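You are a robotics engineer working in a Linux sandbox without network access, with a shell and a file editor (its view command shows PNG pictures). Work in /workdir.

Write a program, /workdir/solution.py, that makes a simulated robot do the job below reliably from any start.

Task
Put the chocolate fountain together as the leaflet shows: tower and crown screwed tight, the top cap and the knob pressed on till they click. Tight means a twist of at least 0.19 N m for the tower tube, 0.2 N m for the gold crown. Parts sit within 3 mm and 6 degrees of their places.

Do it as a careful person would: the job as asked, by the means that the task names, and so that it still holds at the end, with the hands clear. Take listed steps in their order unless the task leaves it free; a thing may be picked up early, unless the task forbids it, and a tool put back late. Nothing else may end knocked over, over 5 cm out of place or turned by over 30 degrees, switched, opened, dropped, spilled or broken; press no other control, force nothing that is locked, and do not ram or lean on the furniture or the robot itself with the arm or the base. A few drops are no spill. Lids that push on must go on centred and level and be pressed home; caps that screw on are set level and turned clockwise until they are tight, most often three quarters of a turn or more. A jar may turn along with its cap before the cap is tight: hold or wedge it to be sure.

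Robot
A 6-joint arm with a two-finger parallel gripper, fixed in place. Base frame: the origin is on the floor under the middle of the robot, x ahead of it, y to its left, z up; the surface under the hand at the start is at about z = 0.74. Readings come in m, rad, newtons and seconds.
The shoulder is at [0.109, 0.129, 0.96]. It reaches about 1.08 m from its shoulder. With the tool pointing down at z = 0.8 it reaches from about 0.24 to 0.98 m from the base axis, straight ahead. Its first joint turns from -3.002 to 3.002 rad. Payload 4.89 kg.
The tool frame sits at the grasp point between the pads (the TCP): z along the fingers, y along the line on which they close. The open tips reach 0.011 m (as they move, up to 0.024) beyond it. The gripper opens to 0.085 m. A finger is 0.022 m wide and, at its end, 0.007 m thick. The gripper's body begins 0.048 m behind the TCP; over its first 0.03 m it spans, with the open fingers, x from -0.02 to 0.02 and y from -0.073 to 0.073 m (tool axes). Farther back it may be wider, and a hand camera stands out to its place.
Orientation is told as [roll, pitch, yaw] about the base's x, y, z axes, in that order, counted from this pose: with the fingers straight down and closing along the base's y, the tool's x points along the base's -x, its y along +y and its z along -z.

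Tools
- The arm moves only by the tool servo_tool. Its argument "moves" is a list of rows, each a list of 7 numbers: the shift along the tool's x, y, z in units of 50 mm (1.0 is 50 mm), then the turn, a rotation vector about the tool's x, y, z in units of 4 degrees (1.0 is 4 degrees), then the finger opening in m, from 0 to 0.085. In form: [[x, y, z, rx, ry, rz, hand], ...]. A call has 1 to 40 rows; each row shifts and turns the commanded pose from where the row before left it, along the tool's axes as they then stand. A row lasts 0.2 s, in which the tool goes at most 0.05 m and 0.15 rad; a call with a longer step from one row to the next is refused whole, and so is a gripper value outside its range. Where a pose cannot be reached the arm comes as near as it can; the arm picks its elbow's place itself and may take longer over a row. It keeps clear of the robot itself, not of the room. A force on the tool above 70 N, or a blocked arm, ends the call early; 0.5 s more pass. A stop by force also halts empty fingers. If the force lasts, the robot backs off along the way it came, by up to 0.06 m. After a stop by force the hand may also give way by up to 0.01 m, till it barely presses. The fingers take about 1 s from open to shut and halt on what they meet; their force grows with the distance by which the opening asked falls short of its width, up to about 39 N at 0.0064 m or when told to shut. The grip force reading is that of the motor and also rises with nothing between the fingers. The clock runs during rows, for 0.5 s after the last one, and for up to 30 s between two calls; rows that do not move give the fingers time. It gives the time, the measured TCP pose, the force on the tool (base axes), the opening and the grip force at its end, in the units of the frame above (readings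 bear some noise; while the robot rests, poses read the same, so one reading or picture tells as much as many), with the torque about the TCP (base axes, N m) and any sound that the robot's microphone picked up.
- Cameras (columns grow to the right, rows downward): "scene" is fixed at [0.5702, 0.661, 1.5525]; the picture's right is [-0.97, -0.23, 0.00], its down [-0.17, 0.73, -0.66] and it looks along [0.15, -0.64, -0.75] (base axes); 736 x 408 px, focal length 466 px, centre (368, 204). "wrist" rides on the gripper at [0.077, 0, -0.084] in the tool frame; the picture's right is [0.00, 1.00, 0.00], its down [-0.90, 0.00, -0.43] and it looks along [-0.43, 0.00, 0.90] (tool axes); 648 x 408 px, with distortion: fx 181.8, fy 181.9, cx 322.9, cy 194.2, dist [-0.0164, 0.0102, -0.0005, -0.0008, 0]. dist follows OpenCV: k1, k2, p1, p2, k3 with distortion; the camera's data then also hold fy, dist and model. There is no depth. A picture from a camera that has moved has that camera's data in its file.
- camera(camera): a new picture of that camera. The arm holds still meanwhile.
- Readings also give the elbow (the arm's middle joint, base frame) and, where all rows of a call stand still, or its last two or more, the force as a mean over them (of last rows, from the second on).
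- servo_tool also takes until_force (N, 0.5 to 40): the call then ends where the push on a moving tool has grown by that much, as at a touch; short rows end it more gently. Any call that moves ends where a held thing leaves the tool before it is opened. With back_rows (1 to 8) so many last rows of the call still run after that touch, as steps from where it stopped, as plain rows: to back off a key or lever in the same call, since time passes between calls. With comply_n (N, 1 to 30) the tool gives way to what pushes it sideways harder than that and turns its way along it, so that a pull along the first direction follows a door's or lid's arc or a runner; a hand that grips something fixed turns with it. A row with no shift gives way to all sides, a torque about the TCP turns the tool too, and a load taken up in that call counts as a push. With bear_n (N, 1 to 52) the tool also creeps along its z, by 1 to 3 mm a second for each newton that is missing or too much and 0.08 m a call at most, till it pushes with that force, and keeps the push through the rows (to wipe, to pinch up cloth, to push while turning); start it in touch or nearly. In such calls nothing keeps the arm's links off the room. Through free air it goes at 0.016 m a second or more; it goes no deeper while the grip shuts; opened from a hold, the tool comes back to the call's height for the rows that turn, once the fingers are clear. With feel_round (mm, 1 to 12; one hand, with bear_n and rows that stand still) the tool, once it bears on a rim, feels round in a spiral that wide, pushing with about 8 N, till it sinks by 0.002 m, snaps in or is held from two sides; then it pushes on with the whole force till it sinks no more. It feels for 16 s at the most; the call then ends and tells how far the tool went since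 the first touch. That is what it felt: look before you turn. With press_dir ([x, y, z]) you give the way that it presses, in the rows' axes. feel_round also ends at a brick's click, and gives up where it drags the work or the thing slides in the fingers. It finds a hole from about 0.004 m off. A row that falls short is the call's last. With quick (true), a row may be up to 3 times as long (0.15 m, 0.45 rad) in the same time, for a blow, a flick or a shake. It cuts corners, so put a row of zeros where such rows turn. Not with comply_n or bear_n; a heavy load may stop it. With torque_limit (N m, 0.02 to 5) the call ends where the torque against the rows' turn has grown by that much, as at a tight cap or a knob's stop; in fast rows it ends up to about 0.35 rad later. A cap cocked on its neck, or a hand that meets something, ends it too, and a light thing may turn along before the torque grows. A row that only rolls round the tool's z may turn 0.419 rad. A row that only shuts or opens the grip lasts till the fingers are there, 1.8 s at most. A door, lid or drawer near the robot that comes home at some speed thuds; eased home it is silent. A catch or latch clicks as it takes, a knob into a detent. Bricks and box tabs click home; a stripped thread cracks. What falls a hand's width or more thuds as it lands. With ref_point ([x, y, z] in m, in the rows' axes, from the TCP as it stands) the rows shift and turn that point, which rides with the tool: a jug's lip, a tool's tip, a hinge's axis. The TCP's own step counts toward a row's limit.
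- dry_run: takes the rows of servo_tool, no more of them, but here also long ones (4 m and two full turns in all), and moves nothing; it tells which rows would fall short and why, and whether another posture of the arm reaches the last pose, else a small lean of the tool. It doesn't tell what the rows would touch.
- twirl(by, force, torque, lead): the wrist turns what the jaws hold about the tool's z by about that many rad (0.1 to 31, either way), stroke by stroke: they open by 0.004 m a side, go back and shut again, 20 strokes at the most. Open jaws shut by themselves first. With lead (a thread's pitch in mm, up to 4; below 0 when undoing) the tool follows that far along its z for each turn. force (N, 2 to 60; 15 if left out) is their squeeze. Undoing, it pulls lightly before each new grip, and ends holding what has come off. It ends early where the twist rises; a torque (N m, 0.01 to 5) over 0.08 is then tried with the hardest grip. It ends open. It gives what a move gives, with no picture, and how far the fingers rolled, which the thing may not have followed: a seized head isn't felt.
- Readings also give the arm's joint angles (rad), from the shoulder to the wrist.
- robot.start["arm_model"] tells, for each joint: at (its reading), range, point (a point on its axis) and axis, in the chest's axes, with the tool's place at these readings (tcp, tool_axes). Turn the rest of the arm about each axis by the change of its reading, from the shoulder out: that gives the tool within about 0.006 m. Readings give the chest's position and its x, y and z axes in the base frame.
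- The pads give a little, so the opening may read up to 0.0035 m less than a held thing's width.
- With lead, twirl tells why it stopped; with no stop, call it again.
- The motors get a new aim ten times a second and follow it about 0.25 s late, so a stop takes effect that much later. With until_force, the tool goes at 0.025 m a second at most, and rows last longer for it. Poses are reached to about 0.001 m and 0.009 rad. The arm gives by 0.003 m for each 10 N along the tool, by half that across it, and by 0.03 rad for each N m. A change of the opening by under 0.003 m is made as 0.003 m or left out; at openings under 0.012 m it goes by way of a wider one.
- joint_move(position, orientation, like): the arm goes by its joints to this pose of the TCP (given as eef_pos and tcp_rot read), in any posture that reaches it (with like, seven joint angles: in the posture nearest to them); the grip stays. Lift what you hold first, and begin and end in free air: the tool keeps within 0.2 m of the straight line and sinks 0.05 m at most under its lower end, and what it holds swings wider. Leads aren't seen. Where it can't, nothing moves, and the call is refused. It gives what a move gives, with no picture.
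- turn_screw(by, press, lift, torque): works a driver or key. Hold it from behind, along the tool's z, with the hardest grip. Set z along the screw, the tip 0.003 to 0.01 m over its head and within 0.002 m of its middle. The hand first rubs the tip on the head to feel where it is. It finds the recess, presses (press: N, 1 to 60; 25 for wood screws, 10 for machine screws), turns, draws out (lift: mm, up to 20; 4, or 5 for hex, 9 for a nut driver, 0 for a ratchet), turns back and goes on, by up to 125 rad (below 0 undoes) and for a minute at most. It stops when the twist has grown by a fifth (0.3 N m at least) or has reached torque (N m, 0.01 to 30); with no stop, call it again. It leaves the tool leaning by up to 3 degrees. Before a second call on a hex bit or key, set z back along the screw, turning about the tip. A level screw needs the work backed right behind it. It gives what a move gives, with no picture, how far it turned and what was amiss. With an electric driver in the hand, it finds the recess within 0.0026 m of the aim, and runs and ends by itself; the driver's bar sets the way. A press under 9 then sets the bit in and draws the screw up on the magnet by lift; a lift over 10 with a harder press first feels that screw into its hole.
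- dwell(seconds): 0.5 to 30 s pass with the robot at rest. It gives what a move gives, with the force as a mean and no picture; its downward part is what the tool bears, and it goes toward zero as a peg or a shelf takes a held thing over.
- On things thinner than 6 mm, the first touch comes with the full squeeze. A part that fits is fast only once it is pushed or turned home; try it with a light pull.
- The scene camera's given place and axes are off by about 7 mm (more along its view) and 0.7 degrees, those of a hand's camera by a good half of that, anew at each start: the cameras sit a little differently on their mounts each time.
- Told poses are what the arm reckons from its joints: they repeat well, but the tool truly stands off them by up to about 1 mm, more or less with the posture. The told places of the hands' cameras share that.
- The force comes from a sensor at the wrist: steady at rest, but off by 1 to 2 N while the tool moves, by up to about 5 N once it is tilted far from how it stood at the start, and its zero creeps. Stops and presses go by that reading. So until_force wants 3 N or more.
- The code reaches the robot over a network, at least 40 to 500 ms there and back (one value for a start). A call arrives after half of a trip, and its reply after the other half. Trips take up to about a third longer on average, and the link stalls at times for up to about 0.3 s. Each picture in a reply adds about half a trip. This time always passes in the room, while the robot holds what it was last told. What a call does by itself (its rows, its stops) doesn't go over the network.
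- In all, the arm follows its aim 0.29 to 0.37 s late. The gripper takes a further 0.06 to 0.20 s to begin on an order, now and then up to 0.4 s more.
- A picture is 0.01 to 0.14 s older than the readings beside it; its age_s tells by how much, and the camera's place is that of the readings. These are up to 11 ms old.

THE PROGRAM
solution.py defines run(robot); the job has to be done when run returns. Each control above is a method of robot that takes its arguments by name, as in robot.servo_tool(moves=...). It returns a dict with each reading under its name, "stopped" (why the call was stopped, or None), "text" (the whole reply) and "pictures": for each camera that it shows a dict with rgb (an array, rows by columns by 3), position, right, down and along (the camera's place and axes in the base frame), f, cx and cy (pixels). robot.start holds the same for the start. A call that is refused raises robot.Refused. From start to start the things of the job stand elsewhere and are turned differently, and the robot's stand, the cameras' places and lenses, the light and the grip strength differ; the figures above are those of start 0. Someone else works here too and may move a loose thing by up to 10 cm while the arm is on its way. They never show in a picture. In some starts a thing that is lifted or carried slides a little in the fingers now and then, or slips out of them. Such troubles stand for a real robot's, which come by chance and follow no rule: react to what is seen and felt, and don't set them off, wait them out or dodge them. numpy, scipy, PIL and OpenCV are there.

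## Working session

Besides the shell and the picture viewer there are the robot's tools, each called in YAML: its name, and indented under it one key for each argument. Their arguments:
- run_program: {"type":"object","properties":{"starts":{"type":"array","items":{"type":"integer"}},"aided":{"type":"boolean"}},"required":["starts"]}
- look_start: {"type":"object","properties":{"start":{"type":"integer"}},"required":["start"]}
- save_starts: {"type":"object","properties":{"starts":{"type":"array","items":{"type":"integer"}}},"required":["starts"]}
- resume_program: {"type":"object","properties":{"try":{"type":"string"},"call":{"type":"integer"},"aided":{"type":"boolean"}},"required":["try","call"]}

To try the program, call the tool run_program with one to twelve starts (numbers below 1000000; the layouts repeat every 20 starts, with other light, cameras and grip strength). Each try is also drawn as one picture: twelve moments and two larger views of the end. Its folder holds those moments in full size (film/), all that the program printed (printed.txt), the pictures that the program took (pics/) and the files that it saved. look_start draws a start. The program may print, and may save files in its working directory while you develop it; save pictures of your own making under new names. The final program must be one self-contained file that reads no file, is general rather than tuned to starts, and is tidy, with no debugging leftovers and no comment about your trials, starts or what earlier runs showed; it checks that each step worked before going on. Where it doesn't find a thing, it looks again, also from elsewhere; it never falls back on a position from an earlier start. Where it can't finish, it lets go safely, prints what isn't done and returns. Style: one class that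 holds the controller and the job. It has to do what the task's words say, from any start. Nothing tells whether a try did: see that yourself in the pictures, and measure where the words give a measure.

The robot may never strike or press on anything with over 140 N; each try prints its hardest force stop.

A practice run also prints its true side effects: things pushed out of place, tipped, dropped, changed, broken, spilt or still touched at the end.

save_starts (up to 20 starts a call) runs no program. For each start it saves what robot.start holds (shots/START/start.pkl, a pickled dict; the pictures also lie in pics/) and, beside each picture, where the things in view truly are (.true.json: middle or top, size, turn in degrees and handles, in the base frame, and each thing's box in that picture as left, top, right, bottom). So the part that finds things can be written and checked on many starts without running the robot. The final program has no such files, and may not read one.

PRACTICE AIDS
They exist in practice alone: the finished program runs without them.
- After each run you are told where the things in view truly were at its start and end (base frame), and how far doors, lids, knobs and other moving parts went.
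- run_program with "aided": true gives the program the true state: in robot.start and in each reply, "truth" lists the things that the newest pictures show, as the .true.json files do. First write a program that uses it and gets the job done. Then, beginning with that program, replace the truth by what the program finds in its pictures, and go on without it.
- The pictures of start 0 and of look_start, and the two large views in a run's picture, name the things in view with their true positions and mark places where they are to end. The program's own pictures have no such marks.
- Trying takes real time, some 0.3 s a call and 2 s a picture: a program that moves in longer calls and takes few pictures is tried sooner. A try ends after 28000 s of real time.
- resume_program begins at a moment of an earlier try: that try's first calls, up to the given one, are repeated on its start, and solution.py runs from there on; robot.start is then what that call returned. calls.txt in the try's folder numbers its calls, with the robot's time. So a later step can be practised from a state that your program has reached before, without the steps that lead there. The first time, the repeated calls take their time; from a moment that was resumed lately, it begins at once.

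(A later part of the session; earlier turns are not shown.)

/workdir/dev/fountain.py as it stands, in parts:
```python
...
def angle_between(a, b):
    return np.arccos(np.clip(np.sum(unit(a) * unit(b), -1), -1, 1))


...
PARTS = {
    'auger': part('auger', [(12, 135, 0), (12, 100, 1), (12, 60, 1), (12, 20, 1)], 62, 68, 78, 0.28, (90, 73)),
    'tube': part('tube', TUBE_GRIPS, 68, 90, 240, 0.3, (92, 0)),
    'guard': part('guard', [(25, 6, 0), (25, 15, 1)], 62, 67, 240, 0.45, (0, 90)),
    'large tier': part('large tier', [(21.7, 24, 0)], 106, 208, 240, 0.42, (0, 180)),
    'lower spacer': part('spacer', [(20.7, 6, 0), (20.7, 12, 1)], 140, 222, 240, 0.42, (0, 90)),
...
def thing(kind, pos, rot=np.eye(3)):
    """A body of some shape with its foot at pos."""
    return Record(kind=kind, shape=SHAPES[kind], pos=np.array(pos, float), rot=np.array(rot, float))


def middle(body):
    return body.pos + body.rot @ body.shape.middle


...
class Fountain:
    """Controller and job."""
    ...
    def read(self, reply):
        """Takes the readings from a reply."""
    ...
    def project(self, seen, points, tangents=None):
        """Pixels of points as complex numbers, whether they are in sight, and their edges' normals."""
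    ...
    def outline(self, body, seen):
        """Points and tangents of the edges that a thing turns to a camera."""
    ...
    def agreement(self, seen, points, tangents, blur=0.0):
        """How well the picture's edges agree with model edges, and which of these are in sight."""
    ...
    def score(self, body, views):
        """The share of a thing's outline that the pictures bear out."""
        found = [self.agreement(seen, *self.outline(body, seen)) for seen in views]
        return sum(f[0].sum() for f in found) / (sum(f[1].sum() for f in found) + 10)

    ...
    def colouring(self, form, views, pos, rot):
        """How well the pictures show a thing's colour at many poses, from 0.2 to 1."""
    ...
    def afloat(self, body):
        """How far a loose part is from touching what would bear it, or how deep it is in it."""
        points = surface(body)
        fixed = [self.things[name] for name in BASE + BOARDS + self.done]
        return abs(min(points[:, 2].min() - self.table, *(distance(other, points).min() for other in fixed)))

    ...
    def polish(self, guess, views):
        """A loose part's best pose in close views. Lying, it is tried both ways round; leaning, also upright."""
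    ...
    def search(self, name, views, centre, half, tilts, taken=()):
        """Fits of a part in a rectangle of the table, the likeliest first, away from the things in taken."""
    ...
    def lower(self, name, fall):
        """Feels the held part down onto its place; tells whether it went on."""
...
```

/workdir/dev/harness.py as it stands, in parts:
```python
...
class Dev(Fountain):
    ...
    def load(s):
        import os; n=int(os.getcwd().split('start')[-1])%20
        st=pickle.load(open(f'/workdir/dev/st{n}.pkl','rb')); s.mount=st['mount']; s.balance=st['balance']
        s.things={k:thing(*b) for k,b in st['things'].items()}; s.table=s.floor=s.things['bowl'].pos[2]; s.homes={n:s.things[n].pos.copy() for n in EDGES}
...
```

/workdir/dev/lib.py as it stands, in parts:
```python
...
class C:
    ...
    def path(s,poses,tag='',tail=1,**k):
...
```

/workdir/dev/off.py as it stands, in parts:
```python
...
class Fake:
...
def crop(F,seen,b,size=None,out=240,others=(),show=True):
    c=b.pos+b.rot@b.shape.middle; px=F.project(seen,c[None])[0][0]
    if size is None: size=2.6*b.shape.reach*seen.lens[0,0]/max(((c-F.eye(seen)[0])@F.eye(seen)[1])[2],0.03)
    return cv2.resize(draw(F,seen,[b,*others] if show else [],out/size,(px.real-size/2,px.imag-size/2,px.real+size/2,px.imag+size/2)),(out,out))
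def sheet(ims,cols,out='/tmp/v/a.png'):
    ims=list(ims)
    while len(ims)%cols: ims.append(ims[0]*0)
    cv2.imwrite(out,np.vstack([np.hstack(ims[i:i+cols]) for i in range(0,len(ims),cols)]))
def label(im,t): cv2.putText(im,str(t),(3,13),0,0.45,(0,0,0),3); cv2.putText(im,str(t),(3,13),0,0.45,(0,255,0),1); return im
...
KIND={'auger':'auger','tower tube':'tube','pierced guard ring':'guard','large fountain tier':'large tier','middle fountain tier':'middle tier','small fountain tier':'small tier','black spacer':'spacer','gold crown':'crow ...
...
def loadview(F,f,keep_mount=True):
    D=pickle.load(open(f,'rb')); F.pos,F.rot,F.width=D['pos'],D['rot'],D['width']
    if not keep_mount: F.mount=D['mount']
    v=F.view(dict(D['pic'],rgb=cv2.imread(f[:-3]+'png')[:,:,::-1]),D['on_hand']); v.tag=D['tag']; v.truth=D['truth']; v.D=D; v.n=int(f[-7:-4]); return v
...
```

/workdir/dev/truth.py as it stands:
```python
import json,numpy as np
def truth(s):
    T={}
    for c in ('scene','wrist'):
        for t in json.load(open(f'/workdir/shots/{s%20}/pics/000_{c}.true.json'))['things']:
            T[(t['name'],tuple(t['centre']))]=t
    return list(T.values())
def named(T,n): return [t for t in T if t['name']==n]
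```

```bash
cd /workdir && python3 - <<'E'
import glob,re,collections
S=collections.defaultdict(list); K=collections.defaultdict(list)
for d in sorted(glob.glob('runs/02[68]_*')+glob.glob('runs/03[139]_*')+glob.glob('runs/04[03]_*')):
    cur=None
    for l in open(d+'/log.txt'):
        m=re.match(r'\s*\d+ ([A-Z ]+) v\d+ inspect',l)
        if m: cur=m[1].lower()
        m=re.search(r'confirm (\S+) at (\S+), high (\S+) at (\S+)',l)
        if m: S[cur].append((float(m[1]),float(m[3]),int(m[2]),d[5:8]+'/'+d.split('start')[1]))
for k,v in S.items():
    v.sort(); print(k,len(v),'median %.2f'%v[len(v)//2][0],[(a,b,n) for a,b,c,n in v[:7]])
E
sed -n '/RESULT large/,$p' runs/043_start121/log.txt | cut -c1-150 | head -40; sed -n '/RESULT guard/,$p' runs/043_start127/log.txt | cut -c1-150 | head -48
```

```text
auger 46 median 0.52 [(-0.02, -0.02, '043/124'), (0.05, 0.33, '043/127'), (0.1, 0.24, '043/121'), (0.16, 0.26, '043/127'), (0.17, 0.26, '043/121'), (0.22, 0.28, '043/123'), (0.27, 0.45, '043/120')]
tube 39 median 0.58 [(0.49, 0.36, '040/100'), (0.52, 0.37, '031/31'), (0.52, 0.37, '026/4'), (0.53, 0.44, '040/107'), (0.54, 0.35, '028/55'), (0.54, 0.38, '040/106'), (0.55, 0.36, '043/123')]
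guard 38 median 0.46 [(0.39, 0.23, '040/107'), (0.39, 0.25, '028/52'), (0.4, 0.21, '026/19'), (0.4, 0.22, '026/6'), (0.41, 0.18, '033/11'), (0.41, 0.2, '043/123'), (0.41, 0.21, '026/4')]
large tier 39 median 0.41 [(-0.1, 0.16, '043/127'), (-0.05, 0.19, '043/127'), (0.05, 0.07, '043/127'), (0.29, 0.27, '043/125'), (0.29, 0.28, '043/123'), (0.37, 0.26, '031/31'), (0.37, 0.31, '043/121')]
lower spacer 35 median 0.38 [(-0.04, 0.26, '043/127'), (0.25, 0.21, '040/108'), (0.26, 0.22, '026/8'), (0.27, 0.3, '040/100'), (0.32, 0.13, '028/56'), (0.33, 0.27, '026/11'), (0.34, 0.24, '028/54')]
middle tier 33 median 0.36 [(0.27, 0.2, '040/103'), (0.29, 0.23, '031/11'), (0.3, 0.19, '043/123'), (0.31, 0.27, '026/4'), (0.32, 0.19, '026/19'), (0.33, 0.15, '040/100'), (0.33, 0.15, '040/108')]
upper spacer 33 median 0.39 [(0.29, 0.27, '040/103'), (0.35, 0.39, '043/123'), (0.36, 0.25, '028/56'), (0.36, 0.28, '040/100'), (0.36, 0.29, '026/4'), (0.36, 0.31, '040/107'), (0.36, 0.33, '028/50')]
small tier 32 median 0.52 [(0.35, 0.39, '040/105'), (0.41, 0.25, '033/11'), (0.43, 0.29, '039/71'), (0.44, 0.26, '033/51'), (0.44, 0.35, '031/31'), (0.46, 0.33, '031/11'), (0.47, 0.48, '026/6')]
crown 28 median 0.62 [(0.57, 0.28, '033/11'), (0.58, 0.29, '031/11'), (0.59, 0.24, '028/45'), (0.59, 0.3, '033/51'), (0.59, 0.32, '039/71'), (0.59, 0.32, '026/4'), (0.59, 0.34, '031/31')]
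cap 28 median 0.69 [(0.56, 0.43, '026/4'), (0.64, 0.36, '028/52'), (0.67, 0.34, '040/110'), (0.67, 0.37, '040/109'), (0.67, 0.38, '028/50'), (0.67, 0.39, '026/8'), (0.68, 0.35, '040/103')]
knob 26 median 0.76 [(0.65, 0.48, '039/71'), (0.68, 0.56, '033/51'), (0.72, 0.44, '026/4'), (0.73, 0.34, '028/56'), (0.73, 0.38, '040/104'), (0.74, 0.42, '040/110'), (0.74, 0.44, '040/103')]
 977 RESULT large tier ok 70
 984 LOWER SPACER v117 inspect S0.74 trust 1.75 err [-0.4  0.1 -0.5] tilt 18.7/20
 990 standoff 0.63 of 0.74
1001 picked lean 30 w 0.0416 fall 0 c0.9 slack 0
1004 > carry lower spacer p[0.3084, -0.6704, 1.0136] F[0.2, -1.4, -0.1] w0.0537 ['heard: thud']
1007 DROP lower spacer at [-47. -56. 252.] -> ['[ -19. -240.   27.] t90', '[-134.  288.   18.] t0']
1014 LOWER SPACER v120 inspect S0.42 trust 0.88 err [159.6 138.3  74.3] tilt 96.4/90
1020 LOWER SPACER v122 inspect S0.40 trust 0.68 err [152.3 128.1  78. ] tilt 82.7/90
1024 LOWER SPACER v124 inspect S0.52 trust 1.25 err [151.   67.7  64.8] tilt 95.6/90
1041 FOLLOW BASE 0.72 [ 0.2 -0.1  0. ]
1054 TOW bowl by [-0.009  0.055  0.002] of [-0.01   0.061  0.   ] w 0.0053 F [  6.4 -18.6   6.8]
1071 FOLLOW BASE 0.72 [ 9.7 -0.8 -0. ]
1085 TOW bowl by [-0.007  0.003  0.   ] of [-0.01   0.007  0.   ] w 0.0040 F [ 11.1 -13.2   1.3]
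1087 > pick lower spacer p[0.3027, -0.5859, 0.8333] F[0.6, -0.6, 0.1] w0.022 ['mean force: [0.62, -0.79, 0.15]', "out of reach, approached as far as t
1102 FOLLOW BASE 0.72 [-0.7 -4.1  0. ]
1108 standoff 0.03 of 0.52
1108 NOT PICKED lean 38 w 0.0671 fall 0 c3.6 slack 0
1116 LOWER SPACER v136 inspect S0.40 trust 0.95 err [171.2  86.4  56.3] tilt 81.2/90
1122 LOWER SPACER v138 inspect S0.58 trust 1.39 err [206.7  71.5  67.5] tilt 93.9/90
1136 FOLLOW BASE 0.74 [0.1 0.  0. ]
1149 TOW bowl by [-0.017  0.039 -0.   ] of [-0.02   0.043  0.   ] w 0.0044 F [  8.2 -13.2   3.8]
1166 FOLLOW BASE 0.74 [-8.1 -3.3 -0. ]
1173 standoff -0.02 of 0.58
1173 NOT PICKED lean -60 w 0.0671 fall 0 c2.4 slack 0
1177 LOWER SPACER v147 inspect S0.35 trust 0.38 err [235.2  95.3 -17.4] tilt 95.3/90
1183 LOWER SPACER v149 inspect S0.34 trust 0.81 err [-160.4 -218.    91.6] tilt 84.0/0
1189 LOWER SPACER v151 inspect S0.56 trust 1.33 err [209.3 109.8  66.8] tilt 84.6/90
1203 FOLLOW BASE 0.76 [-0.1 -0.1 -0. ]
1218 TOW bowl by [-0.008  0.033 -0.002] of [-0.008  0.034  0.   ] w 0.0048 F [ 0.7 -6.9 -0.5]
1236 FOLLOW BASE 0.77 [-5.5 -5.  -0. ]
1243 standoff -0.08 of 0.56
1243 NOT PICKED lean -90 w 0.0680 fall 35 c6.9 slack 0.004
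1248 LOWER SPACER v160 inspect S0.53 trust 1.26 err [204.2 117.1  64.1] tilt 113.5/90
1254 standoff 0.16 of 0.53
1265 NOT PICKED lean -82 w 0.0671 fall 18 c5.7 slack 0
1271 LOWER SPACER v163 inspect S0.52 trust 1.24 err [219.  143.6  87. ] tilt 97.2/90
1274 standoff 0.37 of 0.52
1287 NOT PICKED lean -75 w 0.0680 fall 0 c3.8 slack 0
1291 LOWER SPACER v166 inspect S0.58 trust 1.39 err [218.4 147.9  61.9] tilt 93.9/90
1298 standoff 0.21 of 0.58
 460 RESULT guard ok 86
 468 LARGE TIER v44 inspect S0.66 trust 1.56 err [-0.1  0.2  0.2] tilt 0.4/0
 472 standoff 0.78 of 0.66
 486 picked lean -30 w 0.0437 fall 0 c0.7 slack 0
 490 > carry large tier p[0.4446, -0.6291, 1.0489] F[-0.8, 0.7, 0.3] w0.0556 ['heard: thud']
 493 DROP large tier at [  8.  13. 277.] -> ['[ 40.  76. 115.] t170']
 502 LARGE TIER v47 inspect S0.35 trust 0.72 err [-81.3 -24.1 -33.1] tilt 1.1/170
 509 LARGE TIER v49 inspect S0.35 trust 0.84 err [-82.8 -25.7 -31.8] tilt 6.8/170
 519 LARGE TIER v51 inspect S0.35 trust 0.84 err [ -0.6   3.8 -10.5] tilt 14.9/170
 556 LARGE TIER v61 inspect S0.43 trust 1.03 err [ -2.5  -2.2 -10.3] tilt 8.7/170
 561 standoff 0.26 of 0.43
 568 NOT PICKED lean -30 w 0.0693 fall 0 c0.7 slack 0
 575 LARGE TIER v64 inspect S0.49 trust 1.17 err [  2.6   0.5 -12.9] tilt 9.5/171
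 580 standoff 0.53 of 0.49
 586 NOT PICKED lean 30 w 0.0693 fall 0 c0.7 slack 0
 592 LARGE TIER v67 inspect S0.45 trust 1.07 err [-4.4 -0.6 -8.5] tilt 18.7/171
 598 standoff 0.03 of 0.45
 598 NOT PICKED lean 30 w 0.0720 fall 0 c0.8 slack 0
 604 LARGE TIER v70 inspect S0.14 trust 0.34 err [ 0.9 45.3 -1.9] tilt 43.7/124
 612 LARGE TIER v72 inspect S0.28 trust 0.51 err [-72.6  19.7 -24.1] tilt 6.0/124
 619 LARGE TIER v74 inspect S0.31 trust 0.73 err [-68.9  22.6 -20.5] tilt 3.6/124
 653 LARGE TIER v84 inspect S0.29 trust 0.66 err [-67.8  23.7 -24.6] tilt 10.7/124
 660 LARGE TIER v86 inspect S0.29 trust 0.58 err [-75.4  21.3 -27.4] tilt 15.4/124
 701 LARGE TIER v97 inspect S0.35 trust 0.77 err [-72.3  20.4 -31.2] tilt 1.1/124
 704 confirm -0.10 at -2, high 0.16 at 136
 704 NOT CONFIRMED
 712 LARGE TIER v100 inspect S0.45 trust 1.08 err [-72.7  20.3 -25.4] tilt 3.9/124
 717 confirm -0.05 at 3, high 0.19 at 103
 717 NOT CONFIRMED
 725 LARGE TIER v103 inspect S0.36 trust 0.87 err [-72.1  22.3 -26.4] tilt 1.2/124
 732 LARGE TIER v105 inspect S0.38 trust 0.89 err [-71.1  22.5 -20.9] tilt 5.1/124
 738 LARGE TIER v107 inspect S0.29 trust 0.69 err [-72.9  18.4 -29. ] tilt 2.3/124
 770 LARGE TIER v117 inspect S0.33 trust 0.80 err [-73.   19.4 -26. ] tilt 6.0/124
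 776 LARGE TIER v119 inspect S0.17 trust 0.30 err [-85.6   7.6   4.7] tilt 26.4/124
 814 confirm 0.05 at 2, high 0.07 at 112
 814 RESULT large tier ok 353
 821 LOWER SPACER v131 inspect S0.73 trust 1.74 err [ 0.4 -0.3  0.1] tilt 14.1/14
 826 standoff 0.71 of 0.73
 839 picked lean 30 w 0.0420 fall 0 c0.8 slack 0
 842 > carry lower spacer p[0.4283, -0.5062, 0.9411] F[-0.3, 0.2, 0.0] w0.054 ['heard: thud']
 844 DROP lower spacer at [-87.  93. 180.] -> ['[-125. -133.   16.] t15', '[-66. 108.  21.] t90']
 855 LOWER SPACER v134 inspect S0.78 trust 1.76 err [0.1 0.8 2.2] tilt 88.6/90
 861 standoff 0.71 of 0.78
 874 picked lean -30 w 0.0407 fall 0 c2.1 slack 0
 881 kept 0.64 err [-0.2  0.5 -0.4] tilt 0.3/180 slid 0.66 x0.87 err [-1.6  0.1 -1.1] tilt 0.1/180
 881 bowl 0.42 n 160 moved [-0.5  0.5 -0.1]
 888 lower spacer short -4.4 poke [0. 0.]
 893 confirm -0.04 at 3, high 0.26 at 106
```

```bash
cd /workdir && python3 - <<'E'
import sys; sys.path.insert(0,'/workdir/dev')
from off import *
ims=[]
for d,n,name in (('043_start121',125,'lower spacer'),):
    pass
F=Fountain(Fake(121))
for d,ns,name in (('043_start121',(123,124,137,138,163),'lower spacer'),('043_start122',(),'lower spacer')):
    for n in ns:
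        nxt=pickle.load(open(f'runs/{d}/v%03d.pkl'%(n+(2 if n in(123,137) else 1)),'rb')); b=thing(*nxt['things'][name])
        v=loadview(F,f'runs/{d}/v%03d.pkl'%n,False); ims.append(label(crop(F,v,b,size=150,out=300),n))
import re
L=[int(m[1]) for m in re.finditer(r'LOWER SPACER v(\d+)',open('runs/043_start122/log.txt').read())]
for n in (L[2]-1,L[2],L[4]-1,L[4],L[5]):
    nxt=pickle.load(open('runs/043_start122/v%03d.pkl'%(n+(1 if n in L else 2)),'rb')); b=thing(*nxt['things']['lower spacer'])
    v=loadview(F,'runs/043_start122/v%03d.pkl'%n,False); ims.append(label(crop(F,v,b,size=150,out=300),n))
sheet(ims,5)
E
sed -n '/DROP lower/,$p' runs/043_start122/log.txt | cut -c1-150 | head -20
```

```text
 534 DROP lower spacer at [ -8.  37. 287.] -> ['[-108. -145.   17.] t22', '[-14.  64.  84.] t129']
 542 LOWER SPACER v59 inspect S0.28 trust 0.50 err [-11.4 -20.3  43.4] tilt 82.8/129
 548 LOWER SPACER v61 inspect S0.42 trust 1.00 err [-8.1  6.  33.6] tilt 78.7/129
 554 LOWER SPACER v63 inspect S0.36 trust 0.23 err [ -37.6 -108.1   39.3] tilt 90.5/129
 589 LOWER SPACER v73 inspect S0.45 trust 1.08 err [-46.6  -3.  -61.5] tilt 73.4/129
 600 standoff 0.08 of 0.45
 600 NOT PICKED lean -98 w 0.0580 fall 61 c9.0 slack 0.008
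 615 LOWER SPACER v76 inspect S0.45 trust 1.08 err [-47.5  -7.5 -59.6] tilt 99.5/129
 621 standoff 0.08 of 0.45
 621 NOT PICKED lean 75 w 0.0681 fall 0 c5.9 slack 0
 630 LOWER SPACER v79 inspect S0.51 trust 1.22 err [-51.3 -11.1 -59.1] tilt 74.4/129
 640 standoff 0.04 of 0.51
 640 NOT PICKED lean -105 w 0.0681 fall 0 c13.1 PARKS slack 0.008
 648 LOWER SPACER v82 inspect S0.56 trust 1.33 err [-54.3 -16.4 -52.3] tilt 70.8/129
 660 standoff 0.02 of 0.56
 660 NOT PICKED lean -105 w 0.0681 fall 0 c14.0 PARKS slack 0.008
 670 LOWER SPACER v85 inspect S0.58 trust 1.38 err [-54.9 -16.4 -49.7] tilt 70.4/129
 679 standoff 0.03 of 0.58
 679 NOT PICKED lean -98 w 0.0681 fall 61 c11.2 slack 0.008
 689 LOWER SPACER v88 inspect S0.31 trust 0.01 err [-49.7 -10.5 -56.5] tilt 66.6/129
```

View /tmp/v/a.png

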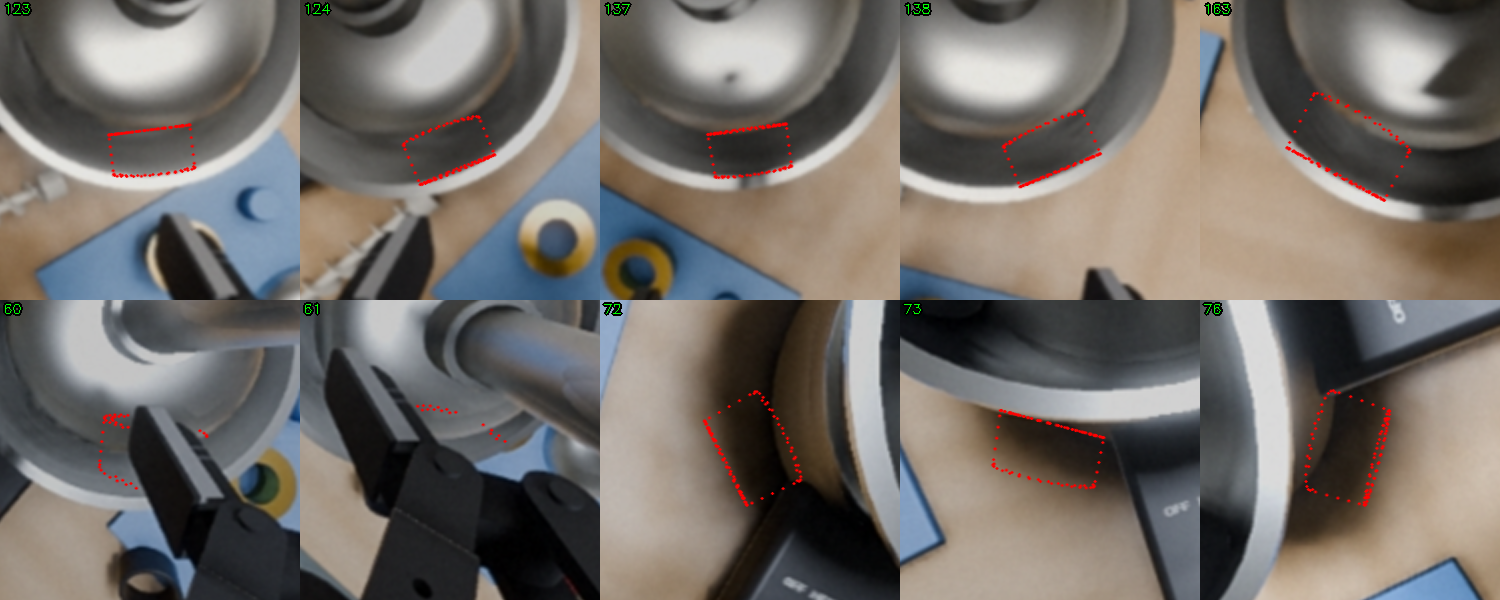

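```bash
cd /workdir && cat /tmp/t41.py; sed -n 40,70p dev/off.py; for d in runs/040_* runs/043_* runs/028_* runs/031_*31 runs/026_*0 runs/026_*19; do grep -c inspect $d/log.txt; done | tr '\n' ' '
```

```text
# replay all first inspections from runs; compare polish result with truth
import sys,re; sys.path.insert(0,'/workdir/dev')
from off import *
def cases(pats,names):
    for d in sorted(sum((glob.glob('/workdir/runs/'+p+'*') for p in pats),[])):
        s=int(d.split('start')[1])
        if not os.path.exists(d+'/log.txt'): continue
        for l in open(d+'/log.txt'):
            m=re.match(r'([A-Z ]+) v(\d+) inspect S(\S+) trust (\S+) err \[(.*)\] tilt (\S+)/(\d+)',l[5:])
            if m and float(m[4])>=1 and any(n in m[1].lower() for n in names):
                F=Fountain(Fake(s)); n=int(m[2]); V=[loadview(F,d+'/v%03d.pkl'%k,False) for k in (n-1,n)]
                D=V[1].D; F.balance=D['balance']; F.table=D['table']; F.done=D['done']; F.things={k:thing(*b) for k,b in D['things'].items()}
                yield d.split('/')[-1],m[1].lower(),F,V,m
if __name__=='__main__':
  E=[]
  for d,name,F,V,m in cases(sys.argv[1].split(','),sys.argv[2:]):
    guess=F.things[name]
    fits=[guess]+F.search(name,V,middle(guess),(0.018,0.018),PARTS[name].tilts,[])[:1]
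    b=max((F.polish(b,V) for b in fits),key=lambda b:b.merit)
    T=[t for t in V[1].truth if KIND.get(t['name'])==b.kind]
    if not T: continue
    t=min(T,key=lambda t:np.linalg.norm(middle(b)-t['centre'])); e=(middle(b)-t['centre'])*1e3; tl=angle_between(b.rot[:,2],UP)/DEG
    E.append((np.linalg.norm(e),abs(tl-t['tilt'])))
    if E[-1][0]>1.5 or E[-1][1]>2.5: print(d,name,e.round(1),'tilt %.1f/%d S%.2f M%.2f'%(tl,t['tilt'],b.score,b.merit),flush=True)
  E=np.array(E); print(len(E),E.mean(0).round(2),E.max(0).round(1))
def yawof(b): return np.degrees(np.arctan2(b.rot[1,0],b.rot[0,0]))
def wrap(a): return (a+180)%360-180
def setup(s,tags=('scene','cal','over')):
    F=Fountain(Fake(s)); st=pickle.load(open(f'/tmp/st{s}.pkl','rb')); F.mount=st['mount']; F.balance=st['balance']
    F.things={k:thing(*b) for k,b in st['things'].items()}
    return F,loadrun(F,rundir(s),tags)
def closeviews(s,V):
    G={}
    for v in V:
        if v.tag.startswith('close'): G.setdefault(v.tag,[]).append(v)
    for tag,W in G.items():
        w=tag.split(); k=' '.join(w[1:-2]); xy=np.array(w[-2:],float)
        t=[t for t in truth(s) if KIND.get(t['name'])==k and np.allclose(t['centre'][:2],xy,atol=1e-3)][0]
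        now=[u for u in W[-1].truth if u['name']==t['name'] and np.allclose(u['centre'],t['centre'],atol=2e-3)]
        if now: yield k,t,W
def rhmap(F,b,views,rs,hs):
    a=np.arange(48)*np.pi/24; R,H=np.meshgrid(rs,hs)
    P=np.stack([R[...,None]*np.cos(a),R[...,None]*np.sin(a),H[...,None]+0*a],-1)*MM@b.rot.T+b.pos; T=np.c_[-np.sin(a),np.cos(a),0*a]@b.rot.T
    out=0
    for v in views:
        px,vis,n=F.project(v,P,T+0*P); px=px.reshape(-1,48); n=n.reshape(-1,48)*0.5
        g=lambda p:cv2.remap(v.rgb,p.real.astype('f4'),p.imag.astype('f4'),cv2.INTER_CUBIC)
        d=np.linalg.norm(g(px+n)-g(px-n),axis=2); out=out+(np.sqrt(d)*vis.reshape(-1,48)).mean(1).reshape(R.shape)
    return out
def cached(s,F=None):
    F=F or Fountain(Fake(s)); st=pickle.load(open(f'/workdir/dev/st{s}.pkl','rb')); F.mount=st['mount']; F.balance=st['balance']
    F.things={k:thing(*b) for k,b in st['things'].items()}; F.table=F.floor=F.things['bowl'].pos[2]; F.homes={n:F.things[n].pos.copy() for n in EDGES}
    return F
11 13 14 11 12 16 11 10 11 13 11 0 14 35 24 27 38 22 44 42 11 11 12 11 13 11 12 11 11 17 13 13 
```

```bash
cd /workdir && cat > dev/insp.py <<'E'
# replay inspections; cache fitted poses with their truth
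import sys,re; sys.path.insert(0,'/workdir/dev')
from off import *
def listing(pats):
    for d in sorted(sum((glob.glob('/workdir/runs/'+p+'*') for p in pats),[])):
        if not os.path.exists(d+'/log.txt'): continue
        for l in open(d+'/log.txt'):
            m=re.match(r'([A-Z ]+) v(\d+) inspect S(\S+) trust (\S+)',l[5:])
            if m: yield d,m[1].lower(),int(m[2]),float(m[4])
def load(d,n):
    F=Fountain(Fake(int(d.split('start')[1]))); V=[loadview(F,d+'/v%03d.pkl'%k,False) for k in (n-1,n)]
    D=V[1].D; F.balance=D['balance']; F.table=F.floor=D['table']; F.done=D['done']; F.things={k:thing(*b) for k,b in D['things'].items()}
    return F,V
if __name__=='__main__':
    out=[]; part_,of=map(int,sys.argv[2:4])
    for i,(d,name,n,trust) in enumerate(listing(sys.argv[1].split(','))):
        if i%of!=part_ or trust<0.6: continue
        F,V=load(d,n); guess=F.things[name]
        fits=[guess]+F.search(name,V,middle(guess),(0.018,0.018),PARTS[name].tilts,[])[:1]
        b=max((F.polish(b,V) for b in fits),key=lambda b:b.merit)
        T=[t for v in V for t in v.truth or [] if KIND.get(t['name'])==b.kind]; e=999; tl=0
        if T:
            t=min(T,key=lambda t:np.linalg.norm(middle(b)-t['centre'])); e=np.linalg.norm(middle(b)-t['centre'])*1e3; tl=t['tilt']
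        out.append((d,name,n,b.pos,b.rot,e,tl))
    pickle.dump(out,open('/tmp/insp_%s_%d.pkl'%(sys.argv[4],part_),'wb'))
E
(python3 dev/insp.py 040,043,031_start31,026_start0,026_start19 0 2 a & python3 dev/insp.py 040,043,031_start31,026_start0,026_start19 1 2 a; wait) 2>&1 | tail -3; ls -la /tmp/insp_*
```

```text
-rw-r--r-- 1 agent agent 38554 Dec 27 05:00 /tmp/insp_a_0.pkl
-rw-r--r-- 1 agent agent 38465 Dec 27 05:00 /tmp/insp_a_1.pkl
```

```bash
cd /workdir && cat > /tmp/t52.py <<'E'
import sys; sys.path.insert(0,'/workdir/dev')
from insp import *
import collections
R=collections.defaultdict(list)
for d,name,n,pos,rot,e,tl in sum((pickle.load(open(f,'rb')) for f in glob.glob('/tmp/insp_a_*.pkl')),[]):
    F,V=load(d,n); b=thing(PARTS[name].kind,pos,rot)
    S=F.score(b,V); col=F.colouring(b.shape,V,b.pos[None],b.rot[None])[0]; weak=min(F.score(b,[v]) for v in V)
    trust=min(S,weak/0.7)*min(col/0.55,1)/PARTS[name].sure
    ev=[]
    for v in V:
        P,T=F.outline(b,v); a,vis=F.agreement(v,P,T); nrm=F.project(v,P,T)[2]
        w=(nrm[:,None]*np.exp(-1j*np.arange(8)*np.pi/8)).real**4*vis[:,None]
        ev.append(((a@w),w.sum(0)))
    even=np.mean([(a/(w+1)).min() for a,w in ev])
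    tilt=angle_between(rot[:,2],UP)/DEG; dt=abs(tilt-tl)
    if b.kind in('guard','spacer'): dt=min(dt,abs(180-tilt-tl))
    ok=e<(12 if name=='auger' else 5) and dt<12
    R[b.kind].append((ok,trust,even,F.afloat(b)*1e3,d[-12:-9]+'/'+d[-3:]+'/%d'%n,tilt,e))
for k,v in R.items():
    T=[x for x in v if x[0]]; Fa=[x for x in v if not x[0] and x[1]>0.7]
    print(k,len(T),'true: trust',np.sort([x[1] for x in T])[:4].round(2),'even',np.sort([x[2] for x in T])[:4].round(2),'afloat',np.sort([x[3] for x in T])[-4:].round(1))
    print('    false',len(Fa),' '.join('%.2f/%.2f/%.0f'%x[1:4] for x in sorted(Fa,key=lambda x:-x[1])[:14]))
E
python3 /tmp/t52.py
```

```text
auger 37 true: trust [1.33 1.34 1.37 1.41] even [0.19 0.23 0.23 0.24] afloat [4.5 4.5 5.5 8.5]
    false 7 1.21/0.30/2 1.05/0.26/4 0.90/0.15/4 0.76/0.05/2 0.72/-0.04/2 0.72/0.10/4 0.71/0.03/3
guard 31 true: trust [1.04 1.07 1.14 1.54] even [0.37 0.39 0.43 0.62] afloat [0.6 1.  1.  1.5]
    false 9 1.20/-0.17/2 1.03/0.34/13 0.90/-0.17/2 0.88/-0.03/3 0.78/-0.15/4 0.78/-0.15/12 0.75/-0.19/1 0.73/0.05/18 0.73/0.09/5
spacer 39 true: trust [0.87 1.51 1.56 1.67] even [0.22 0.55 0.58 0.62] afloat [1.  1.7 1.9 3.5]
    false 30 1.52/-0.15/1 1.39/-0.21/3 1.39/-0.20/3 1.38/-0.14/3 1.33/-0.14/4 1.33/-0.18/3 1.29/-0.13/2 1.26/-0.10/3 1.25/-0.27/3 1.24/-0.15/2 1.22/-0.19/1 1.22/-0.22/2 1.19/-0.10/1 1.13/-0.07/1
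crown 18 true: trust [1.44 1.55 1.55 1.56] even [0.57 0.7  0.72 0.77] afloat [1.  1.  1.5 1.5]
    false 1 0.79/-0.24/3
tube 30 true: trust [1.18 1.2  1.51 1.52] even [0.19 0.29 0.32 0.32] afloat [1.4 1.5 2.  2.7]
    false 23 1.68/0.42/1 1.30/0.26/40 1.12/0.28/30 1.03/0.16/10 1.00/0.15/11 1.00/0.17/14 0.95/-0.01/10 0.90/0.03/10 0.90/0.16/14 0.87/0.15/27 0.80/0.04/10 0.80/0.17/24 0.79/0.19/31 0.78/-0.02/15
large tier 27 true: trust [1.45 1.51 1.53 1.56] even [0.52 0.54 0.57 0.59] afloat [ 1.   1.   1.5 12. ]
    false 12 1.17/0.40/2 1.08/0.39/2 1.07/0.39/2 1.03/0.29/3 0.89/0.31/2 0.87/0.32/0 0.84/0.28/2 0.84/0.32/2 0.80/0.23/1 0.77/0.26/1 0.73/0.21/2 0.72/0.23/1
middle tier 19 true: trust [1.49 1.52 1.56 1.7 ] even [0.58 0.59 0.62 0.65] afloat [0.5 0.5 0.5 0.9]
    false 2 1.20/0.43/2 0.83/0.29/5
small tier 17 true: trust [1.45 1.45 1.47 1.47] even [0.53 0.53 0.53 0.57] afloat [1. 1. 1. 2.]
    false 0 
cap 12 true: trust [1.67 1.71 1.71 1.72] even [0.55 0.6  0.6  0.61] afloat [0.5 0.5 0.6 1. ]
    false 0 
knob 11 true: trust [1.79 1.91 1.92 1.94] even [0.63 0.69 0.71 0.72] afloat [0.5 0.5 0.5 0.5]
    false 0 
```

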